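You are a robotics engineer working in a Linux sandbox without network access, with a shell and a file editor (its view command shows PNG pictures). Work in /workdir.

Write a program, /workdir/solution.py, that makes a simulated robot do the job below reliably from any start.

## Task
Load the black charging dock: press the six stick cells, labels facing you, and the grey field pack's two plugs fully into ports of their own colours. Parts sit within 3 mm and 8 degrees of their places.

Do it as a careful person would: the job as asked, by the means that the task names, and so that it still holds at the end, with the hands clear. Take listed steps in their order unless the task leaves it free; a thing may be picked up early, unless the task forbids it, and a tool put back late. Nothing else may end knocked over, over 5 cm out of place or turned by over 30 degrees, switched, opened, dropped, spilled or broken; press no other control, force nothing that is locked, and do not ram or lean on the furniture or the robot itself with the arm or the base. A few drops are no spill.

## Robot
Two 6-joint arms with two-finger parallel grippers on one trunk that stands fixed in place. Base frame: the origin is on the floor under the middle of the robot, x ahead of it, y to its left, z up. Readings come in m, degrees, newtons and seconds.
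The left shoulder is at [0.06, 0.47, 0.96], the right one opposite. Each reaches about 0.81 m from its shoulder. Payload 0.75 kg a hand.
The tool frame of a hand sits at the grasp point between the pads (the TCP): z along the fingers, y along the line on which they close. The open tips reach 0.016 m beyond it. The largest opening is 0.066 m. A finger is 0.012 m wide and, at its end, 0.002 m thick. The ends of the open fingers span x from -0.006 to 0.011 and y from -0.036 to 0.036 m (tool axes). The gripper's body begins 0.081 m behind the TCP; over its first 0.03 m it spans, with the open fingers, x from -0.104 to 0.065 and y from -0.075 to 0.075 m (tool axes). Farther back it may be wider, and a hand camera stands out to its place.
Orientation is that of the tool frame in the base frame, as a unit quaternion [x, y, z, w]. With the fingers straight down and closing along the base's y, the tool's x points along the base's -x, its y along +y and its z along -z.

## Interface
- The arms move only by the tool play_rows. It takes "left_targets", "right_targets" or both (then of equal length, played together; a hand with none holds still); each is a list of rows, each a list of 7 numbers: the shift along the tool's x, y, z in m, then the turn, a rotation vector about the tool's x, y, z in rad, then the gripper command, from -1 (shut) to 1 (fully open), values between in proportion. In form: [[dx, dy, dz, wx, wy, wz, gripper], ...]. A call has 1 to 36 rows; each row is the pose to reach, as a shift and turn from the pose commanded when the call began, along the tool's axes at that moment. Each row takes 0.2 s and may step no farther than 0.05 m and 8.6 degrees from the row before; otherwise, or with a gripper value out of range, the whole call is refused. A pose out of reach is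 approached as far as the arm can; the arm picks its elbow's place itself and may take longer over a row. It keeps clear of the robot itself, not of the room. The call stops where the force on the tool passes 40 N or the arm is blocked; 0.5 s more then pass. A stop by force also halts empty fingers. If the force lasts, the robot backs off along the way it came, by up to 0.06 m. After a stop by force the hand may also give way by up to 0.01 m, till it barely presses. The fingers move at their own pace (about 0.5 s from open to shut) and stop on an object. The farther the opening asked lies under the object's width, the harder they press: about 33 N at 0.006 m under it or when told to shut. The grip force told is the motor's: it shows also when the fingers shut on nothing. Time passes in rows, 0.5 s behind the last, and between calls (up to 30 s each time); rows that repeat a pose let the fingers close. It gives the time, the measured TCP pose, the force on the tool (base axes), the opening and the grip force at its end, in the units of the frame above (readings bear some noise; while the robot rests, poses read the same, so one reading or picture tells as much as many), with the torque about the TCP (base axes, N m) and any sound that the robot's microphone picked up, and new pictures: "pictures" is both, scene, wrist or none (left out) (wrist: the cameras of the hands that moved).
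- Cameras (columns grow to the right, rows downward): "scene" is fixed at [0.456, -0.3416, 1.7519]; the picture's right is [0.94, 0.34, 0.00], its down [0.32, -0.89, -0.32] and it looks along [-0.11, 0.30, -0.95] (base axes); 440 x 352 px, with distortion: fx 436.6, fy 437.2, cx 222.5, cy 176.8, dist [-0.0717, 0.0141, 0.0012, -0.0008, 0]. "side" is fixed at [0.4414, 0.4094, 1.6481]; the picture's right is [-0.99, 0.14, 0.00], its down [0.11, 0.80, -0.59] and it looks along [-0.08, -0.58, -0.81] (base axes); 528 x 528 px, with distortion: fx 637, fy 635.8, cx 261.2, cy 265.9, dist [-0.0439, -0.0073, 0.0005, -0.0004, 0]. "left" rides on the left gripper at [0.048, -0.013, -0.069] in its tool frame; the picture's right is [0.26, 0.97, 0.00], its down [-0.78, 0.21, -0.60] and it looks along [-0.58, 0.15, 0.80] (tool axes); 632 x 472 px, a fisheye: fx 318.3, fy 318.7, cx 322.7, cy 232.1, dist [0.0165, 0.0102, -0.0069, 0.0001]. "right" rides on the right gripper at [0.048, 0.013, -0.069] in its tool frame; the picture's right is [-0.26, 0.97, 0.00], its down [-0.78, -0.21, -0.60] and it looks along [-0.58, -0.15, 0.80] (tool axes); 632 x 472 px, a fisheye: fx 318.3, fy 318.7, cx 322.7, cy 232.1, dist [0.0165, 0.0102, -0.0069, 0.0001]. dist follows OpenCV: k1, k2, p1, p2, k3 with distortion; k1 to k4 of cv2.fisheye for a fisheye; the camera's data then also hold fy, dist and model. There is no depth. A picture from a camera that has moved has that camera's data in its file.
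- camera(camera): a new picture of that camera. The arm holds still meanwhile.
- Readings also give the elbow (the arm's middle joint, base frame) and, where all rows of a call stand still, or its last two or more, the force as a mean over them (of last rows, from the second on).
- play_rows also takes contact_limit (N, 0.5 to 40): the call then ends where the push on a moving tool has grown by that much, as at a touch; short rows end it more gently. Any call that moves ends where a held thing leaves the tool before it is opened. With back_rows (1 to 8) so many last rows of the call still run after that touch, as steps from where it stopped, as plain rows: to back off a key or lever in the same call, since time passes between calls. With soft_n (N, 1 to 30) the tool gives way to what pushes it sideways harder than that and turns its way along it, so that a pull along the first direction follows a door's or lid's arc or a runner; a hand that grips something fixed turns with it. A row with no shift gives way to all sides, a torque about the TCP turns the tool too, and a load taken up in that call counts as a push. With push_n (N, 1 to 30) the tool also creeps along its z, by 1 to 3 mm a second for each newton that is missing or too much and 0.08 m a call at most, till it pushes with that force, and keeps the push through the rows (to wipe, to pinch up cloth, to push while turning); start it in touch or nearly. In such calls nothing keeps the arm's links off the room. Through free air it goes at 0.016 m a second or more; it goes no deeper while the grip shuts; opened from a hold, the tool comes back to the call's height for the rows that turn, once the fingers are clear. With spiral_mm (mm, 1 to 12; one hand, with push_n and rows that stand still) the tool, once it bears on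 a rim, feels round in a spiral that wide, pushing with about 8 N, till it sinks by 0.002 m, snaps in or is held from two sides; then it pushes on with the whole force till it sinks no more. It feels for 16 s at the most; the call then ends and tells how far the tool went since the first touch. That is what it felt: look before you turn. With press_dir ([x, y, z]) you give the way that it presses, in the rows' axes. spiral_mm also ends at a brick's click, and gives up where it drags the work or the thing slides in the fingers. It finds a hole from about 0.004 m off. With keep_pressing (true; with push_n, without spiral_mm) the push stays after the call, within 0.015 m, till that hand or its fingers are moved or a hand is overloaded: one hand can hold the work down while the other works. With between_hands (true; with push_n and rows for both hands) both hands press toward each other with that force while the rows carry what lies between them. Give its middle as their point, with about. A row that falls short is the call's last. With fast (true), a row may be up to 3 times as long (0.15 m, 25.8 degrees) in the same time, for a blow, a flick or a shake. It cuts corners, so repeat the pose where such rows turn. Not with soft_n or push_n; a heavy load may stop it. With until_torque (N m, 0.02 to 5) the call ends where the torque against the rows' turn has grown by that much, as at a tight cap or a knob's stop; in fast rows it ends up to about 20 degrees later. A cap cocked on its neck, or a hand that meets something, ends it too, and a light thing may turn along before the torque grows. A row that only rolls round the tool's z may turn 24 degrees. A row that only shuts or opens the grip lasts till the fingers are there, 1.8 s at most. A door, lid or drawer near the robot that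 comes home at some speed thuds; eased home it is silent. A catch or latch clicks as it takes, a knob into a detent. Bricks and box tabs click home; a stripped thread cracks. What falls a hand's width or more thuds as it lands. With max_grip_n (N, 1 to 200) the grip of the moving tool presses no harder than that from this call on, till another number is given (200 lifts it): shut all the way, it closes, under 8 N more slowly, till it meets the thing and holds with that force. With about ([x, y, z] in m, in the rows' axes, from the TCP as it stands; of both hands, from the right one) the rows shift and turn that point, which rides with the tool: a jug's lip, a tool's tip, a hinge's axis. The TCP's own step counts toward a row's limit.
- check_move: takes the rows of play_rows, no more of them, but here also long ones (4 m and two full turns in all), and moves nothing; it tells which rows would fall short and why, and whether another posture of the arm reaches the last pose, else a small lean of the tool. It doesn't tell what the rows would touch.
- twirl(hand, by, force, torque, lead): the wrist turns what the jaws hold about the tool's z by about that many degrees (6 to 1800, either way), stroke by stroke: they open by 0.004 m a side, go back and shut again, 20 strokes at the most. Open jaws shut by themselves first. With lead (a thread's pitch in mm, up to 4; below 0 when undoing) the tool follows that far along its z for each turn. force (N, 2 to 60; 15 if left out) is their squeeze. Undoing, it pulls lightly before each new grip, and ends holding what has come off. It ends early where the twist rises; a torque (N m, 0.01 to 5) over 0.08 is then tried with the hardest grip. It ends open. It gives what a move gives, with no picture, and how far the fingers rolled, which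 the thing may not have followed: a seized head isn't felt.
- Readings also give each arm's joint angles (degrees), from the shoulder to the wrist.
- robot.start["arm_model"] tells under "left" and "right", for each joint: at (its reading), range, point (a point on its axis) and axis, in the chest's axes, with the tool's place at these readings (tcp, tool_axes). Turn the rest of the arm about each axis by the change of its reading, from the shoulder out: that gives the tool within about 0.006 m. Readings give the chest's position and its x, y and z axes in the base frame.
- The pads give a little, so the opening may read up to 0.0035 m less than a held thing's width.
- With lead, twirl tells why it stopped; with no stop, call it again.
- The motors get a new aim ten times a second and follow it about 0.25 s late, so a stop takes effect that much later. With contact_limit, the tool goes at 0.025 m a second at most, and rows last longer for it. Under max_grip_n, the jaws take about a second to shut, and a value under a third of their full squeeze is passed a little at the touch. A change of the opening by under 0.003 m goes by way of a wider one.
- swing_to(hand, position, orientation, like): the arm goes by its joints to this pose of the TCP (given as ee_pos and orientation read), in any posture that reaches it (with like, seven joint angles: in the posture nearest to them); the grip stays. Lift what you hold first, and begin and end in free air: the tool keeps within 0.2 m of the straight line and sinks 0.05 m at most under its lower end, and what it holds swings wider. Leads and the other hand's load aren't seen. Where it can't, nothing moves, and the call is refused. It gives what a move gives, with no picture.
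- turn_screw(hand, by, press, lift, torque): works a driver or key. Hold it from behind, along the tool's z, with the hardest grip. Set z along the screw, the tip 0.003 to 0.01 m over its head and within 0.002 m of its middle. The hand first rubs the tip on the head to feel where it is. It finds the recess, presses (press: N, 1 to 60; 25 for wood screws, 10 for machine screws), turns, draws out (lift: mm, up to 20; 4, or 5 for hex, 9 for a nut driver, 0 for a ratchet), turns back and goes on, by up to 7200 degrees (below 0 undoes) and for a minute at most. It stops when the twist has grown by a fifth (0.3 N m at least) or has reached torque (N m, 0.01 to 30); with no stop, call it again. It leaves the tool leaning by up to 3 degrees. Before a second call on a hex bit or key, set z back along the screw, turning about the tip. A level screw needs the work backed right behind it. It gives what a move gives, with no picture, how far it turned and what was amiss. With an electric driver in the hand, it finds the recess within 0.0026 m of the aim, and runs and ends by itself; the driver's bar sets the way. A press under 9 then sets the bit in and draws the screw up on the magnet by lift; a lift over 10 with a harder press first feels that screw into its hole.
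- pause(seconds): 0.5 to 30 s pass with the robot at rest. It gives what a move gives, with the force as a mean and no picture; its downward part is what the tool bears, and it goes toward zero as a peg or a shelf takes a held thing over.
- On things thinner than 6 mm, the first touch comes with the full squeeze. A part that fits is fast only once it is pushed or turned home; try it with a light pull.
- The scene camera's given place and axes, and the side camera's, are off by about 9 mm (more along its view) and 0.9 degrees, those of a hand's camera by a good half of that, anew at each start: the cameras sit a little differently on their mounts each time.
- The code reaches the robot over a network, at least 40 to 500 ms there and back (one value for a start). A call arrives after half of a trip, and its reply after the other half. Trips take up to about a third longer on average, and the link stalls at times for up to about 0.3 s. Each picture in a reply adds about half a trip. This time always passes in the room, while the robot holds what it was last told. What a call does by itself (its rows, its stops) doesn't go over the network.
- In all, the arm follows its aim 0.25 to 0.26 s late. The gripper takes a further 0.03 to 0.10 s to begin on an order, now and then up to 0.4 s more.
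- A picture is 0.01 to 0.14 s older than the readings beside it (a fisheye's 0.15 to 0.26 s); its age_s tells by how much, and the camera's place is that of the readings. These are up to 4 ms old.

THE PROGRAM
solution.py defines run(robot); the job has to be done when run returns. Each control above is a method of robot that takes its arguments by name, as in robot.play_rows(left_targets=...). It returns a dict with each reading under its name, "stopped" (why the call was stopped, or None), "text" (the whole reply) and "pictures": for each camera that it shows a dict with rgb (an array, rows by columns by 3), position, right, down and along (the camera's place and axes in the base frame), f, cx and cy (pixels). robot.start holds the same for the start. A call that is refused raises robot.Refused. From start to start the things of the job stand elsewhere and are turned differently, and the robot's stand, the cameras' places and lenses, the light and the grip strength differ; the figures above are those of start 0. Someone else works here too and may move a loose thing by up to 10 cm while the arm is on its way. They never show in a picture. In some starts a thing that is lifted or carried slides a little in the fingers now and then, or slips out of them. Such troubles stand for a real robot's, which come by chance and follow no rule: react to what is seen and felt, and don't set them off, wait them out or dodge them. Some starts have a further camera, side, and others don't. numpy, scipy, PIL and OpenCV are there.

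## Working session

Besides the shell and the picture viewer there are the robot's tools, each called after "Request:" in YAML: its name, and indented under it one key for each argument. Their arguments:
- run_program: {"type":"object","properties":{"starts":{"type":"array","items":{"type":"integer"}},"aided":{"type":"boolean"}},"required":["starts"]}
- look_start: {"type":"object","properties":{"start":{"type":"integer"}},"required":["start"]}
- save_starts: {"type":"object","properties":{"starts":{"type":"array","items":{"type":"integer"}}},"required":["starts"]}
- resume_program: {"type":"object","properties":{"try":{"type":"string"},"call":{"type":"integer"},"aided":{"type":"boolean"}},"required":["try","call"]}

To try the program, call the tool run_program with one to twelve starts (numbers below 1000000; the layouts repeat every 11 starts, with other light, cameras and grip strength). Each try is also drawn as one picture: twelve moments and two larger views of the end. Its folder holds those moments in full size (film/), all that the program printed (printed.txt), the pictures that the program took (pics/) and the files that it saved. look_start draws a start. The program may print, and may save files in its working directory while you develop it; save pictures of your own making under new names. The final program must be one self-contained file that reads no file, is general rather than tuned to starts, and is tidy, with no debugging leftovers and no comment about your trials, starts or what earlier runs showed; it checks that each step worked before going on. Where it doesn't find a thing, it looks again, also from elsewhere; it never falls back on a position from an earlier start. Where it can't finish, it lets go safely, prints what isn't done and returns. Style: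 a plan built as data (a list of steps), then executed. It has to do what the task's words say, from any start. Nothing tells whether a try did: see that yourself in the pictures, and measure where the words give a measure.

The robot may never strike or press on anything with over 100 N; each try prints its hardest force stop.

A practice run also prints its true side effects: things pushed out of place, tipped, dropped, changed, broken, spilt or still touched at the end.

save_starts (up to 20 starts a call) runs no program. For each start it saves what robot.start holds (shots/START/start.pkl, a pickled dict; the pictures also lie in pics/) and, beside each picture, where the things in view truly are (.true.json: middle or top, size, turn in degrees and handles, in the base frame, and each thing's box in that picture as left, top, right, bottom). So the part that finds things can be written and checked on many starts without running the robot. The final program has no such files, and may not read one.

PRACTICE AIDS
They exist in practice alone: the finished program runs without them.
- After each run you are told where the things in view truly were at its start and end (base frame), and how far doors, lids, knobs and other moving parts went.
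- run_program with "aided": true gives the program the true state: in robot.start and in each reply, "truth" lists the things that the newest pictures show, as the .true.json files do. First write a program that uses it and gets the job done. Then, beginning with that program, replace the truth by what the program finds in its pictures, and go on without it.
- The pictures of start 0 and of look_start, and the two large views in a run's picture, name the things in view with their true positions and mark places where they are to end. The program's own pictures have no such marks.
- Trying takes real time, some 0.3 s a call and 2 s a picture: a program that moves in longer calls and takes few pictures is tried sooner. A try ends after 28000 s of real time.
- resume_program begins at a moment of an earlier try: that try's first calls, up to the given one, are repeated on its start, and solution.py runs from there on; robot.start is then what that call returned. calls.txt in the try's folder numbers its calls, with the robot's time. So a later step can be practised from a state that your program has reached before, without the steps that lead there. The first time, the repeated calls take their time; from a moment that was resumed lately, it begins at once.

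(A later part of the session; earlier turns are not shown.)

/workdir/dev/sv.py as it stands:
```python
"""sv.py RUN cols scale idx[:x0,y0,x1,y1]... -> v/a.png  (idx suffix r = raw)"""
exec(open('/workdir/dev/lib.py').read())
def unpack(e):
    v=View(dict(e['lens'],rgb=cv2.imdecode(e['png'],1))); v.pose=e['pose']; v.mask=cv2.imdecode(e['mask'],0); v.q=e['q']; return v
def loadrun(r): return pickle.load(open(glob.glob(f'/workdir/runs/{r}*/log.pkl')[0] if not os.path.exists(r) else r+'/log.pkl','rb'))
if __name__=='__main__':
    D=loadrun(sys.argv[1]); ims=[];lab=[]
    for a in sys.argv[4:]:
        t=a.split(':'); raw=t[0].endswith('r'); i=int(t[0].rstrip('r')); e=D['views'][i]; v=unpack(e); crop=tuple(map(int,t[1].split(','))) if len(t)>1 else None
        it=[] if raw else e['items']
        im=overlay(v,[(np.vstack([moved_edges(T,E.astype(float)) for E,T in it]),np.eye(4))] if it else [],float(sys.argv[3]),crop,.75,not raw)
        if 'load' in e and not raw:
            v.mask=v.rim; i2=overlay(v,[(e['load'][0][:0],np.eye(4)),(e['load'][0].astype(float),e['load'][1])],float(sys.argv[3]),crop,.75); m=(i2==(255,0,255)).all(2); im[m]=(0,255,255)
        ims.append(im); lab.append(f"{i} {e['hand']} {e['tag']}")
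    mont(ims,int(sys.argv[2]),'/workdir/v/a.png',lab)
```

```bash
cd /workdir && cat src/s7*.py && cat src/s3*.py
```

```text
# ---------------------------------------------------------------- planning the moves

# tool is the tool's pose in the part's frame, pad the point of the tool that meets the part's axis,
# and gap how much wider than the part the fingers come.
Grasp = namedtuple('Grasp', 'tool pad side width cost gap', defaults=(10,))
Move = namedtuple('Move', 'part hand grasp site turn')
Pull = namedtuple('Pull', 'part hand grasp goal')       # a plug is drawn by its lead until the tool is at goal
EFFORT = {'dock': 1, 'rack': 1.8, 'table': 4}
LEAVING_GAP = 4         # how much wider than a part the fingers leave it
LEAD_REACH = 165        # how far from the pack a lead can be led out and stay slack


def grasps(part):
    """All grasps of a part; the squarer the fingers come to a lying part, the deeper the table lets them go."""
    for (height, depth, tilts, cost), side in itertools.product(part.pinches, (0, 90, 180, 270)):
        width = 2 * part.box.high[0 if side % 180 else 1]
        for tilt in tilts:
            pad = np.array([3.2, 0, depth - np.interp(abs(tilt - 90), (0, 20, 30), (2.7, 1.4, 0))])
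            yield Grasp(shift(0, 0, height) @ tilted(side, tilt) @ shift(*-pad), pad, side, width,
                        cost + ((tilt - 42) / 40) ** 2 + 0.15 * (side != 0))


def strain(hand, tool, back_off):
    """The cost of an arm's nearness to its limits as it comes to a tool pose and lifts from there."""
    slack = min(hand.slack(pose) for pose in (tool, tool @ shift(0, 0, -back_off), shift(0, 0, 30) @ tool))
    return np.inf if slack < 6 else (max(0, 28 - slack) / 20) ** 2 + 1.5 * max(0, 9 - slack)


def eased(hand, tool):
    """A tool pose rolled out of the wrist's dead angle; a loose part turns along as the fingers shut."""
    roll = np.degrees(hand.joints(tool)[5])
    return tool @ spin(Z, np.clip(roll, -165, 165) - roll)


def brushed(lead, poses, widths):
    """How nearly the hand meets each point of a lead at these tool poses and openings, from 0 to 1."""
    points = np.vstack([carry(inverse(pose), lead) for pose in poses])
    near = np.min([hand_tree(round(width)).query(points, distance_upper_bound=5)[0] for width in widths], 0)
    return np.clip(1 - near.reshape(len(poses), len(lead)).min(0) / 5, 0, 1)


def fouling(bench, plug, pose, tool, widths):
    """How much of the other lead the hand and a plug meet on their way straight up or down."""
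    lead, lifts = bench.other_lead(plug), [shift(0, 0, up) for up in span(0, 60, 10)]
    near = np.min([plug.box.moved(lift @ pose).distance(lead) for lift in lifts], 0)
    return np.maximum(brushed(lead, [lift @ tool for lift in lifts], widths), np.clip(1 - near / 5, 0, 1))


def hazard(bench, part, grasp):
    """The risk that a grasp fails as before, tips a plug by its lead or hooks the other lead; 1 is much."""
    tool, opening = part.pose @ grasp.tool, grasp.width + grasp.gap
    risk = sum(0.6 * np.exp(-((untwist(inverse(failed) @ tool) / np.repeat((0.45, 30), 3)) ** 2).sum()) for failed in part.failures)
    if part in bench.cells:
        return risk
    way = [tool @ shift(0, 0, -back) for back in span(0, part.back_off, 12)]
    way += [shift(0, 0, up) @ way[-1] for up in span(12, 72, 12)]
    own = brushed(part.lead, way, [opening]) + 0.2 * brushed(part.lead, [tool], [opening - grasp.gap / 2])
    other = np.maximum(brushed(bench.other_lead(part), way, [opening]), fouling(bench, part, part.pose, tool, (0, grasp.width, opening)))
    return risk + own @ np.exp(-np.arange(len(own)) * LEAD_STEP / 90) / (8 if part.site or lean_of(part.pose) > 35 else 3) + other.sum() / 5


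class Planner:
    """Finds the cheapest moves that bring parts to their ports, by way of the rack or the table where needed."""

    def __init__(self, bench, wanted, daring=np.inf):
        self.bench, self.wanted, self.daring, self.parts = bench, wanted, daring, bench.standing()
        self.shapes = {part.kind: part for part in wanted}
        sites = bench.sites + [*TABLE_SITES, *bench.homes.values()] * any(lean_of(part.pose) > 25 for part in wanted)
        self.spots = [(site, turn, bench.seat(site, turn), self.shapes[kind].box) for site in sites
                      for kind in sorted(set(site.takes) & set(self.shapes))[:1] for turn in site.turns]
        self.goals = range(len(self.spots))
        self.start = tuple(range(len(self.spots), len(self.spots) + len(self.parts)))
        self.spots += [(part.site, part.turn, part.pose, part.box) for part in self.parts]
        self.fixed = bench.boxes()[:-len(self.parts)] + bench.ground()
        self.grasps = {kind: list(grasps(part)) for kind, part in self.shapes.items()}
        self.room, self.stance, self.offers, self.to_go = map(
            functools.lru_cache(None), (self.room, self.stance, self.offers, self.to_go))

    def room(self, kind, spot, index, gap):
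        """The cost of a grasp's nearness to fixed things and leads, and of a part at each other spot."""
        grasp, (site, _, pose, body) = self.grasps[kind][index]._replace(gap=gap), self.spots[spot]
        dip = 0 if site else self.bench.dip(pose @ grasp.tool, grasp.width + gap)
        tool, points = shift(0, 0, dip + 0.4 * (not site)) @ pose @ grasp.tool, hand_points(round(grasp.width + gap))
        points = np.vstack([carry(tool @ shift(0, 0, -back), points) for back in span(0, self.shapes[kind].back_off, 24)])
        if site and site.on == 'table':
            points = np.vstack([points, carry(pose, body.skin(5))])
        fixed = gaps(points, self.fixed, 10).min()
        if fixed < (1.5 if site else 0.3) or dip > 4:
            return np.inf, None
        if spot in self.goals:
            risk = 0 if kind in HUE else fouling(self.bench, self.shapes[kind], pose, tool, [grasp.width + gap]).sum() / 30
        else:
            risk = hazard(self.bench, self.parts[spot - len(self.goals)], grasp)
            if risk > self.daring and not site:
                return np.inf, None
        boxes = [box.moved(place) for _, _, place, box in self.spots]
        eye, axis = carry(tool, EYE), carry(pose, np.outer((0.12, 0.3, 0.48), Z) * body.high[2])
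        hiding = np.array([np.mean(box.grown(3).entry(eye, axis) < 1) for box in boxes])
        others = gaps(points, boxes, 8)
        costs = np.where(others < 1, np.inf, 0.008 * (8 - others) ** 2 + hiding * (2.5 if gap == LEAVING_GAP else 0.6))
        costs[[i == spot or site is not None and other[0] == site for i, other in enumerate(self.spots)]] = 0
        return 0.05 * max(0, 8 - fixed) + 0.3 * dip + 4 * risk, costs

    def tool(self, kind, spot, index, hand):
        site, _, pose, _ = self.spots[spot]
        tool = pose @ self.grasps[kind][index].tool
        return tool if site else eased(hand, tool)

    def stance(self, kind, spot, index, hand):
        return strain(hand, self.tool(kind, spot, index, hand), self.shapes[kind].back_off)

    def offers(self, kind, source, goal):
        """The ways to move a part between two spots: cost, cost per occupied spot, hand and grasp."""
        found, site, (origin, _, pose, _) = [], self.spots[goal][0], self.spots[source]
        if kind not in site.takes or site == origin or origin and site.on == 'table':
            return found
        lying = lean_of(pose) > 35
        for hand, (index, grasp) in itertools.product(self.bench.hands, enumerate(self.grasps[kind])):
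            cost = EFFORT[site.on] + grasp.cost + self.stance(kind, source, index, hand) + self.stance(kind, goal, index, hand)
            cost += 0.6 * (kind not in HUE and site.on == 'rack' and grasp.side % 180 > 0)
            for gap in (10,) if kind in HUE or source in self.goals else (10, 6 if lying else 24):
                if cost < np.inf and (lying or grasp.pad[2] < 12) and self.room(kind, source, index, gap)[0] < np.inf:
                    (take, near_source), (leave, near_goal) = self.room(kind, source, index, gap), self.room(kind, goal, index, LEAVING_GAP)
                    if leave < np.inf:
                        found.append((cost + take + leave + 0.3 * (gap != 10), near_source + near_goal, hand,
                                      grasp._replace(gap=gap, tool=inverse(pose) @ self.tool(kind, source, index, hand))))
        return found

    def to_go(self, kind, spot, moves=4):
        """The least cost of docking a part from a spot if no other part were in the way."""
        site = self.spots[spot][0]
        if site and site.on == 'dock':
            return 0
        return min((offer[0] + self.to_go(kind, goal, moves - 1) for goal in self.goals if moves
                    for offer in self.offers(kind, spot, goal)), default=np.inf)

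    def solve(self):
        """The moves that dock the most of the wanted parts."""
        movable = [i for i, part in enumerate(self.parts)
                   if part in self.wanted and 0 < self.to_go(part.kind, self.start[i]) < np.inf]
        order, closed, best = itertools.count(), set(), (np.inf, [])
        queue = [(0, next(order), 0, self.start, [])]
        while queue and len(closed) < 3000 and best[0]:
            _, _, cost, state, moves = heapq.heappop(queue)
            layout = frozenset(zip((part.kind for part in self.parts), state))
            if layout in closed:
                continue
            closed.add(layout)
            open_parts = [i for i in movable if self.to_go(self.parts[i].kind, state[i])]
            best = min(best, (len(open_parts), moves), key=lambda found: found[0])
            taken = {self.spots[spot][0] for spot in state}
            for i, goal in itertools.product(open_parts, self.goals):
                part, (site, turn, _, _), rest = self.parts[i], self.spots[goal], list(state[:i] + state[i + 1:])
                ways = [(price + near[rest].sum(), hand, grasp)
                        for price, near, hand, grasp in (self.offers(part.kind, state[i], goal) if site not in taken else [])]
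                price, hand, grasp = min(ways, key=lambda way: way[0], default=(np.inf, None, None))
                after = (*state[:i], goal, *state[i + 1:])
                price += cost + 0.05 * bool(moves and moves[-1].hand is not hand)
                promise = price + 1.3 * sum(self.to_go(self.parts[k].kind, after[k]) for k in movable) if hand else np.inf
                if promise < np.inf:
                    heapq.heappush(queue, (promise, next(order), price, after, moves + [Move(part, hand, grasp, site, turn)]))
        print('plan', len(closed), round(cost, 2))  # DEV
        return best[1]


def outlet(bench, plug):
    """Where a plug's lead leaves the pack."""
    if bench.pack is None:
        return plug.lead[-1] if len(plug.lead) else plug.pose[:3, 3]
    return min(carry(bench.pack, [(0, PACK.low[1], 14), (0, PACK.high[1], 14)]), key=lambda end: end[0])


def open_place(bench, plug, now):
    """A new place on the table for a plug, with room round it and its lead drawn out clear of the other."""
    start, places = outlet(bench, plug), grid(span(-185, -110, 15), span(100, 420, 10), [10])
    other = np.vstack([bench.other_lead(plug), start])[:, :2]
    cord = np.linspace(start, places, 9)[4:, :, :2]
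    room = np.min([box.distance(places) for box in bench.boxes(but=plug)], 0)
    crossing = cKDTree(other).query(cord)[0].min(0)
    bearing = np.degrees(np.arctan2(*(start - places)[:, 1::-1].T)) - (5 if plug is bench.plugs[0] else -35)
    shoulders = carry(inverse(level(*bench.calibration.state[Calibration.BENCH])), [hand.linkage.shoulder for hand in bench.hands])
    reach = cKDTree(shoulders[:, :2]).query(places[:, :2])[0]
    costs = (np.maximum(0, 45 - room) + 0.5 * np.maximum(0, reach - 510) + 0.5 * np.maximum(0, 30 - crossing) + 0.6 * np.abs(bearing)
             + 0.5 * np.abs(np.linalg.norm(places - start, axis=1) - 125)
             + np.maximum(0, 35 - np.linalg.norm((places - now)[:, :2], axis=1)))
    return places[costs.argmin()] * (1, 1, 0)


def pulls(bench, plug, daring):
    """The ways to draw a plug out to an open place by its lead, with their costs."""
    lead, pad, start = plug.lead, np.array([3.2, 0, 8]), outlet(bench, plug)
    body = carry(plug.pose, plug.box.skin(30))
    way = open_place(bench, plug, plug.pose[:3, 3]) - (*body.mean(0)[:2], body[:, 2].min() - 2)
    for k, heading, tilt in itertools.product(range(8, min(len(lead) - 3, 60), 2), range(0, 360, 20), range(-30, 51, 20)):
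        tool = shift(*lead[k]) @ tilted(heading, tilt) @ shift(*-pad)
        _, across, along = np.abs(unit(lead[k + 3] - lead[k - 3]) @ tool[:3, :3])
        if across > 0.3 or along > 0.75:
            continue
        out = lead[k] + way - start
        goal = start + out * min(1, (LEAD_REACH - k * LEAD_STEP) / np.linalg.norm(out[:2]))
        goal[2] = np.clip(lead[k, 2] + way[2], 35, 70)
        goals = [shift(*goal) @ tilted(heading + turn, tilt) @ shift(*-pad) for turn in ((0, -30, 30), (-70, -40), (70, 40))[plug.drawn % 3]]
        strains = [(strain(hand, tool, plug.back_off) + strain(hand, end, plug.back_off) + 0.2 * (end is not goals[0]), hand, end)
                   for hand in bench.hands for end in goals]
        cost, hand, end = min(strains, key=lambda option: option[0])
        grasp = Grasp(inverse(plug.pose) @ tool, pad, 0, 2, 0, 16)
        if cost < np.inf and min(bench.clearance(hand, pose, 18) for pose in (tool, tool @ shift(0, 0, -35), end)) > 3:
            risk = hazard(bench, plug, grasp)
            if risk < daring:
                yield cost + 4 * risk + across + along + k * LEAD_STEP / 40, Pull(plug, hand, grasp, end)


def plug_move(bench, plugs):
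    """The next move for the first of these plugs; if none is safe, it or the plug in its way is drawn out."""
    first, last, alone = plugs[0], plugs[-1], copy.copy(bench)
    alone.plugs = [plug if plug is first or plug.site else Part(plug.kind) for plug in bench.plugs]
    for more in (0, 1, 3):
        daring = 1 + 0.4 * first.drawn + more
        moves = Planner(bench, [first], daring).solve()
        if moves:
            return moves[:1]
        plug = last if last is not first and last.drawn < 2 and Planner(alone, [first], daring).solve() else first
        offers = [] if plug.site and more < 3 else list(pulls(bench, plug, 1 + more))
        if offers:
            return [min(offers, key=lambda offer: offer[0])[1]]
    return Planner(bench, plugs).solve()[:1]


# ---------------------------------------------------------------- the arms

class Linkage:
    """One arm's joints: waist, shoulder, elbow, forearm roll, wrist bend and wrist roll."""

    LOW = np.radians([-170, -100, 17, -170, 10, -177])
    HIGH = np.radians([170, 67, 170, 170, 122, 177])

    def __init__(self, model, chest):
        points = (np.array(model['point'] + [model['tcp']]) + chest) * 1000
        self.shoulder, elbow, wrist, tcp = points[[1, 3, 5, 7]]
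        self.upper, self.fore, self.hand = np.linalg.norm([elbow - self.shoulder, wrist - elbow, tcp - wrist], axis=1)
        ahead = unit((wrist - self.shoulder) * (1, 1, 0))
        rise = elbow - self.shoulder
        self.crook = np.arctan2(rise @ ahead, rise[2]) - np.radians(model['at'][1])

    def pose(self, q):
        waist, shoulder, elbow, roll, bend, turn = q
        pitches = np.array([shoulder + self.crook, shoulder + elbow])
        out, up = np.array([np.sin(pitches), np.cos(pitches)]) @ (self.upper, self.fore)
        pose = level(*self.shoulder, waist) @ twist((0, shoulder + elbow, 0, out, 0, up))
        return pose @ level(0, 0, 0, roll) @ twist((0, bend, 0, 0, 0, 0)) @ level(0, 0, self.hand, turn)

    def joints(self, pose):
        """The joint angles for a tool pose; out of reach, the elbow comes out straight."""
        x, y, up = carry(pose, (0, 0, -self.hand)) - self.shoulder
        out, waist = np.hypot(x, y), np.arctan2(y, x)
        fold = np.arccos(np.clip((out ** 2 + up ** 2 - self.upper ** 2 - self.fore ** 2)
                                 / (2 * self.upper * self.fore), -1, 1))
        pitch = np.arctan2(out, up) - np.arctan2(self.fore * np.sin(fold), self.upper + self.fore * np.cos(fold))
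        r = (level(0, 0, 0, waist) @ twist((0, pitch + fold, 0, 0, 0, 0)))[:3, :3].T @ pose[:3, :3]
        return np.array([waist, pitch - self.crook, fold + self.crook, np.arctan2(r[1, 2], r[0, 2]),
                         np.arccos(np.clip(r[2, 2], -1, 1)), np.arctan2(r[2, 1], -r[2, 0])])

    def slack(self, q):
        """Degrees to the nearest joint limit."""
        return np.degrees(np.minimum(q - self.LOW, self.HIGH - q).min())


class Calibration:
    """A Kalman filter for where the bench, the rack, the tools and their cameras truly are."""

    BENCH, RACK = slice(0, 4), slice(4, 8)
    OFFSETS = {'left': slice(8, 14), 'right': slice(26, 32)}
    PLAY = {'left': slice(14, 20), 'right': slice(32, 38)}
    MOUNT = {'left': slice(20, 26), 'right': slice(38, 44)}
    PLAY_SIZE = np.radians([0.1, 0.15, 0.15, 0.3, 0.3, 0.3])

    def __init__(self):
        arm = np.r_[np.radians([1.3, 1.3, 1.3, 2.3, 2.3, 2.3]), self.PLAY_SIZE, np.radians([0.6] * 3), [4.5] * 3]
        self.state = np.zeros(44)
        self.covariance = np.diag(np.r_[14, 14, 16, 0.04, 4, 4, 0.3, 0.03, arm, arm] ** 2)

    def loosen(self, name, travel):
        """Forget the joints' play as an arm travels."""
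        keep, part = np.ones(44), self.PLAY[name]
        keep[part] = 0.8 * np.exp(-travel / 0.5)
        self.state *= keep
        self.covariance *= np.outer(keep, keep)
        self.covariance[part, part] += np.diag((1 - keep[part] ** 2) * self.PLAY_SIZE ** 2)

    def expect(self, measure):
        """The mean of a function of the state and the root of its covariance."""
        mean, slopes = slopes_of(measure, self.state, np.linalg.cholesky(self.covariance))
        return mean, np.linalg.cholesky(slopes @ slopes.T)

    def absorb(self, measure, result):
        """Take over a fit whose prior came from expect."""
        root = np.linalg.cholesky(self.covariance)
        for _ in range(3):
            mean, slopes = slopes_of(measure, self.state, root)
            back = np.linalg.pinv(slopes)
            self.state = self.state + root @ back @ (result.state - mean)
        kept = root @ np.c_[np.eye(44) - back @ slopes, back @ result.spread]
        self.covariance = kept @ kept.T


class Hand:
    """An arm with its gripper and camera; poses are true ones, in the bench frame."""

    # Reading minus command of a joint at rest is SAG, less DRAG times the way it last moved.
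    SAG = np.radians([0.0, 1.3, 0.4, 0.25, 0.05, 0.0])
    DRAG = np.radians([0.12, 1.15, 0.2, 0.0, 0.05, 0.15])
    STIFFNESS = np.array([175e3, 135e3, 300e3, 40e3, 120e3, 5e3])       # N mm for a radian
    WIDEST = 66.0

    def __init__(self, robot, name, calibration):
        self.robot, self.name, self.calibration = robot, name, calibration
        self.linkage = Linkage(robot.start['arm_model'][name], np.array(robot.start['chest position']))
        self.built_camera = hand_camera(name)
        self.heard = False
        self.read(robot.start)
        self.aim, self.way, self.looked = self.q.copy(), np.zeros(6), self.q.copy()
        self.opening, self.part, self.pad, self.in_step = self.WIDEST, None, None, False

    def read(self, reply):
        turn = Rotation.from_quat(reply[self.name + '_orientation']).as_matrix()
        self.q = self.linkage.joints(frame(turn, np.array(reply[self.name + '_ee_pos']) * 1000))
        self.width = reply[self.name + '_width'] * 1000
        self.reply = reply
        self.heard |= 'snap' in reply['text'] or 'click' in reply['text']

    def errors(self, state):
        return state[Calibration.OFFSETS[self.name]] + state[Calibration.PLAY[self.name]]

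    def tool(self, q=None, state=None):
        state = self.calibration.state if state is None else state
        q = self.q if q is None else q
        return inverse(level(*state[Calibration.BENCH])) @ self.linkage.pose(q + self.errors(state))

    def mount(self, state=None):
        state = self.calibration.state if state is None else state
        return self.built_camera @ twist(state[Calibration.MOUNT[self.name]])

    def joints(self, pose):
        state = self.calibration.state
        return self.linkage.joints(level(*state[Calibration.BENCH]) @ pose) - self.errors(state)

    def slack(self, pose):
        """How far a pose is inside the arm's range, in degrees; negative if it is outside."""
        return self.linkage.slack(self.joints(pose))

    def raised(self, q, height):
        """These joint angles with the shoulder drawn back until the tool is that high."""
        q = q.copy()
        while self.tool(q)[2, 3] < height and q[1] > -1:
            q[1] -= 0.01
        return q

    def straightened(self, path):
        """A path of joint angles, bent so that the tool keeps to the line between its ends."""
        path = path.copy()
        for q, goal in zip(path, np.linspace(*(self.tool(q)[:3, 3] for q in path[[0, -1]]), len(path))):
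            for _ in range(3):
                here, slopes = slopes_of(lambda y: self.tool(y)[:3, 3], q, np.eye(6)[:, :3])
                q[:3] += np.clip(np.linalg.solve(slopes, goal - here), -0.3, 0.3)
        return path

    def levers(self, point):
        """How a point of the tool moves with each joint, and how far each is strained by a force there."""
        _, slopes = slopes_of(lambda q: carry(self.tool(q), point), self.q, np.eye(6))
        return slopes, (slopes / self.STIFFNESS).T

    def picture(self):
        view = View(self.robot.camera(camera=self.name)['pictures'][self.name])
        view.pose, view.q = self.tool() @ self.mount(), self.q
        return view

    def cover_fingers(self, view):
        for side in (-1, 1):
            view.cover(carry(inverse(self.mount()), finger_points(self.width, side, 12)))

    def swing(self, q):
        """Go by the joints, in free air; afterwards the commanded pose is known exactly."""
        pose = self.linkage.pose(q)
        self.read(self.robot.swing_to(hand=self.name, position=(pose[:3, 3] / 1000).tolist(),
                                      orientation=Rotation.from_matrix(pose[:3, :3]).as_quat().tolist()))
        self.aim, self.in_step = q.copy(), not self.reply['stopped']

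    def play(self, aims, pace=28.0, **options):
        """Command these joint angles in turn, at pace mm a row; False if the robot stopped."""
        path = [self.aim]
        for aim in aims:
            change = np.abs(aim - path[-1])
            travel = np.linalg.norm((self.linkage.pose(aim) - self.linkage.pose(path[-1]))[:3, 3])
            count = int(max(travel / pace, np.degrees(change.sum()) / 8, change[:3].sum() * 800 / 48)) + 1
            path += list(np.linspace(path[-1], aim, count + 1)[1:])
        grip = float(np.clip(2 * self.opening / self.WIDEST - 1, -1, 1))
        for first in range(1, len(path), 36):
            back = inverse(self.linkage.pose(self.aim))
            steps = [untwist(back @ self.linkage.pose(q)) for q in path[first:first + 36]]
            rows = [[*(step[3:] / 1000).tolist(), *step[:3].tolist(), grip] for step in steps]
            self.read(self.robot.play_rows(**{self.name + '_targets': rows}, **options))
            self.aim = path[first + len(rows) - 1]
            if self.reply['stopped']:
                self.aim, self.in_step = self.q - self.SAG, False
                return False
        return True

    def go(self, goals, pace=28.0, **options):
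        """Move through joint angles, taking up each joint's friction before it has to move."""
        aims, q = [], self.q
        for goal in goals:
            way = np.where(np.abs(goal - q) > np.radians(0.15), np.sign(goal - q), self.way)
            lag = self.SAG - way * self.DRAG
            if way[1] != self.way[1]:
                aims += [q - lag] * 2
            aims.append(goal - lag)
            q, self.way = goal, way
        return self.play(aims + aims[-1:], pace, **options)

    def glide(self, poses, pace=10.0, **options):
        """Move the tool along straight lines through these poses."""
        goals, start = [], self.tool()
        for pose in poses:
            change = untwist(inverse(start) @ pose)
            count = int(np.linalg.norm(change[3:]) / 15) + 1
            goals += [self.joints(start @ twist(change * k / count)) for k in range(1, count + 1)]
            start = pose
        return self.go(goals, pace, **options)

    def steer(self, point, target, rounds=4):
        """Bend the wrist until a point of the tool will pass through target as the shoulder moves.

        The wrist trembles, so its lag is averaged.  Returns the shoulder's turn left to go.
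        """
        lags, free = [], [1, 3, 4]
        for _ in range(rounds):
            lags.append(self.q - self.aim)
            change = np.zeros(6)
            for _ in range(2):
                here, slopes = slopes_of(lambda q: carry(self.tool(q), point),
                                         self.aim + np.mean(lags, 0) + change, 0.01 * np.eye(6)[:, free])
                change[free] += 0.01 * np.linalg.solve(slopes.T @ slopes + 0.01 * np.eye(3), slopes.T @ (target - here))
            self.play([self.aim + np.clip(change, -0.03, 0.03) * (0, 0, 0, 1, 1, 0)])
        return change[1]

    def grip(self, opening, **options):
        self.opening = opening
        self.play([self.aim] * 4, **options)

    def holds(self):
        """Whether something as thick as a part is between the fingers."""
        return self.part is not None and self.width > 4.5

    def load(self):
        """The pose of the held part."""
        return self.tool() @ self.mount() @ self.part.grasp

    def nose(self):
        """Where the held part's nose is in the tool's frame."""
        return (self.mount() @ self.part.grasp)[:3, 3]

    def squared(self, grasp):
        """A grasp with the part's faces flat on the pads and midway between them."""
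        held = self.mount() @ grasp
        pinch = carry(inverse(held), self.pad) * Z
        normal = max(*held[:3, :2].T, *-held[:3, :2].T, key=lambda axis: axis[1])
        turn = twist(np.r_[np.cross(normal, Y), 0, 0, 0])[:3, :3] @ held[:3, :3]
        return inverse(self.mount()) @ frame(turn, carry(held, pinch) * (1, 0, 1) - turn @ pinch)

    def carrying_to(self, pose):
        """The tool pose that brings the held part to a pose."""
        return pose @ inverse(self.mount() @ self.part.grasp)
```

```bash
cd /workdir && cat src/s5*.py && cat src/s9*.py && cat dev/x5.py && cat dev/q6.py && cat dev/ck.py
```

```text
# ---------------------------------------------------------------- survey

BENCH_REGION = (500, -50, 870), (250, 400)      # middle and half size of where the dock is sought
# A sight is a point to look at, the heading and lean of the look, and its distance.
SURVEYS = [[((-50, 90, 0), 0, 15, 290), ((-90, 170, 20), -10, 40, 240),
            ((-100, 60, 20), 35, 45, 220), ((-100, 110, 20), -35, 45, 220)],
           [((-80, 20, 0), 15, 10, 330), ((-80, 180, 0), -15, 10, 330),
            ((-40, 90, 20), 0, 50, 230), ((-130, 90, 20), 10, 30, 260)]]


def find_dock(bench):
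    """Seek the dock with the room's cameras, then with the hands' cameras."""
    def views():
        for camera in bench.robot.start['pictures']:
            if camera not in ('left', 'right'):
                yield View(bench.robot.camera(camera=camera)['pictures'][camera])
        for hand, y in itertools.product(bench.hands, (200, 50)):
            side = np.sign(hand.linkage.shoulder[1])
            hand.go([hand.linkage.joints(shift(400, side * y, 1150) @ tilted(0, 10))])
            yield View(bench.robot.camera(camera=hand.name)['pictures'][hand.name])
            bench.park(hand)

    bench.calibration.state[Calibration.BENCH] = *BENCH_REGION[0], 0
    for hand in bench.hands:
        hand.go([hand.raised(hand.q, 260)])
        bench.park(hand)
    for view in views():
        score, place = find(view, dock_probes(), *BENCH_REGION, [0])
        if score > 0.6:
            bench.calibration.state[Calibration.BENCH] = place
            return
    raise Setback('the dock was not found')


def find_rack(bench, views):
    finds = [find(view.without([DOCK]), rack_probes(), (-100, 0, 0), (180, 250), [0], 2.0) for view in views]
    score, place = max(finds, key=lambda found: found[0])
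    if score > 0.6:
        bench.calibration.state[Calibration.RACK], bench.rack_found = place, True


def survey(bench, hand, sights):
    """Look at the bench from several sides to calibrate a hand; True if its fingers, the dock and the rack show."""
    views = []
    for target, heading, lean, distance in sights:
        _, pose = bench.viewpoint(hand, np.array(target), heading, lean, distance)
        if pose is not None:
            bench.travel(hand, pose)
            views.append(hand.picture())
    fingers_found, locked = bool(views) and bench.fit_fingers(hand, views), []
    for view in views:
        hand.cover_fingers(view)
        if bench.lock(hand, view):
            locked.append(view)
    if locked and not bench.rack_found:
        find_rack(bench, locked)
        for view in locked:
            bench.lock(hand, view)
    bench.views += locked
    return fingers_found and bool(locked) and bench.rack_found


def chroma(colours, colour):
    return colours @ HUE[colour] / (colours[..., 3] + 12)


def read_ports(bench):
    """List the dock's cell ports by the colours of their pads."""
    for i in range(6):
        points = grid((-5.5, 5.5), i * PORT_PITCH + np.arange(-6, 7, 3), [DECK])
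        colours = np.vstack([sample(view.image, view.project(points)[view.shows(view.project(points))])
                             for view in bench.views])
        colour = max(HUE, key=lambda name: np.median(chroma(colours, name)))
        bench.sites.append(Site(f'the {colour} port {i + 1}', 'dock', (0, i * PORT_PITCH, DECK - 6.4), (colour,), (0,), 6.4, 6.4))


def read_cell(bench, views, seat):
    """The colour and turn of a cell at a seat, and how clearly they beat the next best."""
    blinds = [block((-6, -6, 0), (6, 6, 68)).moved(bench.rack() @ shift(0, i * SLOT_PITCH, SLOT_FLOOR)) for i in range(6)]
    blinds = [box for box in blinds + bench.boxes() if box.distance(carry(seat, [(0, 0, 40)]))[0] > 5]
    scores, total = dict.fromkeys(itertools.product(HUE, (0, 90, 180, 270)), 0.0), 1.0
    for view in views:
        eye = view.pose[:3, 3]
        across = unit(np.cross(seat[:3, 3] - eye, Z))
        points = seat[:3, 3] + grid(np.arange(-7, 7.1), np.arange(22, 67, 2)) @ np.array([across, Z])
        free = view.shows(view.project(points))
        for box in blinds:
            free &= np.isinf(box.entry(eye, points)) if box.high[2] > 60 else box.entry(eye, points) > 1
        if free.sum() < 60:
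            continue
        points, weight = points[free], min(1.0, (150 / np.linalg.norm(eye - seat[:3, 3])) ** 2)
        colours = sample(view.image, view.project(points))
        total += weight * len(points)
        for colour, turn in scores:
            pose = seat @ spin(Z, turn)
            share = CELL.grown(-0.3).moved(pose).entry(eye, points)
            x, y, z = carry(inverse(pose), eye + np.minimum(share, 2)[:, None] * (points - eye)).T
            plain = np.isfinite(share) & ~((x < -2.9) & (np.abs(y) < 4.5) & (z > 29.6) & (z < 61.5))
            strength = chroma(colours, colour)
            middle = max(0.55 * np.percentile(strength, 90), 0.25)
            scores[colour, turn] += weight * np.clip(3 * (strength[plain] / middle - 1), -1, 1).sum()
    (colour, turn), second = sorted(scores, key=scores.get, reverse=True)[:2]
    print('    cell', colour, turn, round(scores[colour, turn] / total, 3), second, round(scores[second] / total, 3), int(total))  # DEV
    return colour, turn, (scores[colour, turn] - scores[second]) / total


def read_rack(bench):
    """List the cells in the rack, taking closer looks where a label is in doubt."""
    for i in range(6):
        place = (0, i * SLOT_PITCH, SLOT_FLOOR)
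        for heading in (40, -40, 0, None):
            seat = bench.rack() @ shift(*place)
            colour, turn, margin = read_cell(bench, bench.views, seat)
            if margin > 0.035 or heading is None:
                break
            view = glance(bench, carry(seat, (0, 0, 45)), heading, 50, 150)
            bench.views += [view] if view and view.locked else []
        site = Site(f'slot {i + 1}', 'rack', place, tuple(HUE), (turn % 180, turn % 180 + 180), DECK - SLOT_FLOOR, DECK - SLOT_FLOOR - 7)
        cell = Part(colour, bench.seat(site, turn), site, turn)
        _, share = bench.refit(cell, bench.views, cell.pose, (0.01, 0.01, 0.03, 0.4, 0.4, 0.4))
        print('    present', round(share, 2))  # DEV
        if share > 0.4:
            bench.sites.append(site)
            bench.cells.append(cell)
    for colour in HUE:
        missing = sum(site.takes == (colour,) for site in bench.sites) - sum(cell.kind == colour for cell in bench.cells)
        bench.cells += [Part(colour) for _ in range(missing)]
        for cell in bench.cells[len(bench.cells) - missing:]:
            cell.lose(bench.rack() @ shift(0, 80, 0))


def glance(bench, target, heading, lean, distance):
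    """Look at a point with the free hand that can best do so; None if neither can."""
    offers = [(*bench.viewpoint(hand, target, heading, lean, distance), hand) for hand in bench.hands if not hand.part]
    _, pose, hand = min(offers, key=lambda offer: offer[0] + 0.7 * (offer[2] is not bench.busy))
    if pose is None:
        return None
    if hand.opening < hand.WIDEST:
        hand.go([hand.raised(hand.q, 130)])
        hand.opening = hand.WIDEST
    bench.travel(hand, pose)
    return bench.look(hand)


# ---------------------------------------------------------------- the job

def calibrate(bench):
    for hand in bench.hands:
        for sights in SURVEYS:
            if survey(bench, hand, sights):
                break
    if not bench.rack_found:
        raise Setback('the rack was not found')


def inspect(bench, parts):
    """Look at docked parts from the front; False if one does not sit in its port after all."""
    parts, views = [part for part in parts if part.docked()], []
    for part in sorted(parts, key=lambda part: part.site.place[1]):
        middle = carry(part.pose, (0, 0, 15))
        if not views or middle[1] > seen + 30:
            seen = middle[1] + 20
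            views = glances(bench, middle + 20 * Y, [(-15, 55, 170), (15, 55, 170)])
        try:
            check_seat(bench, part, part.site, part.turn, views, 6)
        except Setback as setback:
            print(f'Setback: {setback}.')
    return all(part.docked() for part in parts)


def dock(bench, parts, load):
    """Dock parts until a look at them shows that they have stayed in."""
    for _ in range(3):
        load(bench)
        if inspect(bench, parts):
            return


def dock_cells(bench):
    dock(bench, bench.cells, load_cells)


def dock_plugs(bench):
    dock(bench, bench.plugs, load_plugs)


def clear_hands(bench):
    for hand in sorted(bench.hands, key=lambda hand: hand is not bench.busy):
        free_hand(bench, hand)
        bench.park(hand)


PLAN = [('find the dock', find_dock),
        ('calibrate the hands', calibrate),
        ('read the ports', read_ports),
        ('read the rack', read_rack),
        ('dock the cells', dock_cells),
        ('dock the plugs', dock_plugs),
        ('make sure of the cells', dock_cells),
        ('clear the hands', clear_hands)]


def attempt(bench, name, step):
    """Run a step, once more if anything goes wrong; False if it fails both times."""
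    for _ in range(2):
        try:
            step(bench)
            return True
        except Exception as trouble:
            print(f'Could not {name}: {trouble}.')
            print('    ', __import__('traceback').format_exc())  # DEV
    return False


def run(robot):
    bench = Bench(robot)
    for name, step in PLAN:
        if not attempt(bench, name, step):
            attempt(bench, *PLAN[-1])
            break
    open_parts = [part.name for part in bench.cells + bench.plugs if not part.docked()]
    open_parts += ['cells'] * (not bench.cells)
    print('Not docked: ' + ', '.join(open_parts) + '.' if open_parts else 'All cells and plugs are docked.')


_full_run = run
def run(robot):
    if 'arm_model' in robot.start and robot.start['time_s'] < 1:
        return _full_run(robot)
    bench, move = restore(robot)
    if move.part in bench.cells:
        make_move(bench, move)
        dock_cells(bench)
    dock_plugs(bench)
    clear_hands(bench)
    print('open:', [p.name for p in bench.cells + bench.plugs if not p.docked()])
"""q6.py RUN... : plug_move on every plug checkpoint"""
exec(open('/workdir/dev/ck.py').read())
import builtins; _p=print
def print(*a,**k):
    if a and a[0]!='plan': _p(*a,**k)
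old=pickle.load(open('/workdir/dev/leads.pkl','rb'))
for r in sys.argv[1:]:
    for n in plug_cks(r):
        b,m=ck(r,n); t=time.time()
        if r<'016':
            if (r,n) not in old: continue
            for p,l in zip(b.plugs,old[r,n]): p.lead=l
        for p in b.plugs: p.drawn=min(p.drawn,1); p.failures=[]
        W=waiting(b.plugs); ms=plug_move(b,W)
        print(r,n,[(p.kind[0],p.pose[:3,3].round().astype(int).tolist(),round(lean_of(p.pose))) for p in W],round(time.time()-t),[desc(b,m) for m in ms],flush=True)
"""helpers to load a checkpoint offline: ck(run, call) -> bench, move"""
exec(open('/workdir/dev/sv.py').read().split("\nif __name__")[0])
import io,time
def cks(r): return pickle.load(open(glob.glob(f'/workdir/runs/{r}*/ck2.pkl')[0],'rb'))
def ck(r,n):
    d=[d for d in cks(r) if d['n']==n][0]
    class U(pickle.Unpickler):
        def persistent_load(self,k): return None if k in('robot','none') else globals()[k[4:]]
    b,m=U(io.BytesIO(d['data'])).load(); b.views=[]
    for p in b.cells+b.plugs:
        p.edges,p.box,p.pinches,p.probes=SHAPES[p.kind]; p.__dict__.setdefault('lead',np.zeros((0,3))); p.__dict__.setdefault('drawn',0); p.back_off=30 if p.kind in HUE else 70
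    new={s.name:s for s in PLUG_SITES}; b.sites=[new.get(s.name,s) for s in b.sites]
    for p in b.plugs: p.site=p.site and new[p.site.name]; p.failures=[f for f in p.failures if isinstance(f,np.ndarray)]
    if not hasattr(b,'homes'):
        b.homes={}; first=[d for d in cks(r) if b'plug' in d['data']]
        for d in cks(r):
            b0,m0=U(io.BytesIO(d['data'])).load()
            if m0.part.kind not in HUE:
                b.homes={p.kind:Site('the table','table',(*p.pose[:2,3],2),(p.kind,),tuple(heading_of(p.pose)+np.arange(-60,61,30))) for p in b0.plugs if p.pose is not None and lean_of(p.pose)<20}; break
    return b,m
def plug_cks(r): return [d['n'] for d in cks(r) if ck(r,d['n'])[1].part.kind not in HUE]
def retrace(b,r,n,D=None):
    """trace both leads from the views of the round before checkpoint n"""
    D=D or loadrun(r); prev=max(d['n'] for d in cks(r) if d['n']<n)
    E=[e for e in D['views'] if prev<e['call']<=n and e['width']>60 and 'load' not in e]; V=[unpack(e) for e in E]; e2m={id(v):e['mount'] for v,e in zip(V,E)}
    V=[v for v in V if any(p.pose is not None and np.linalg.norm(v.pose[:3,3]-p.pose[:3,3])<235 and unit(carry(p.pose,(0,0,12))-v.pose[:3,3])@(v.pose@inverse(e2m[id(v)])@spin(Y,-12))[:3,2]>0.995 for p in b.plugs)][-16:]
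    for p in b.plugs: p.lead=trace_lead(b,p,V) if p.pose is not None and V else np.zeros((0,3))
    return V
def desc(b,m):
    t=m.part.pose@m.grasp.tool
    if isinstance(m,Pull):
        P=carry(t,m.grasp.pad); return f"PULL {m.part.kind[0]} {m.hand.name[0]} s={np.linalg.norm(m.part.lead-P,axis=1).argmin()*1.75:.0f} at {P.round()} z{t[:3,2].round(1)} to {carry(m.goal,m.grasp.pad).round()} hz{hazard(b,m.part,m.grasp):.2f}"
    return f"{m.part.kind[0]} {m.hand.name[0]} s{m.grasp.side} t{round(180-lean_of(m.grasp.tool))} d{m.grasp.pad[2]:.0f} g{m.grasp.gap}>{m.site.name[4:15]},{m.turn:.0f} hz{hazard(b,m.part,m.grasp):.2f}"
```

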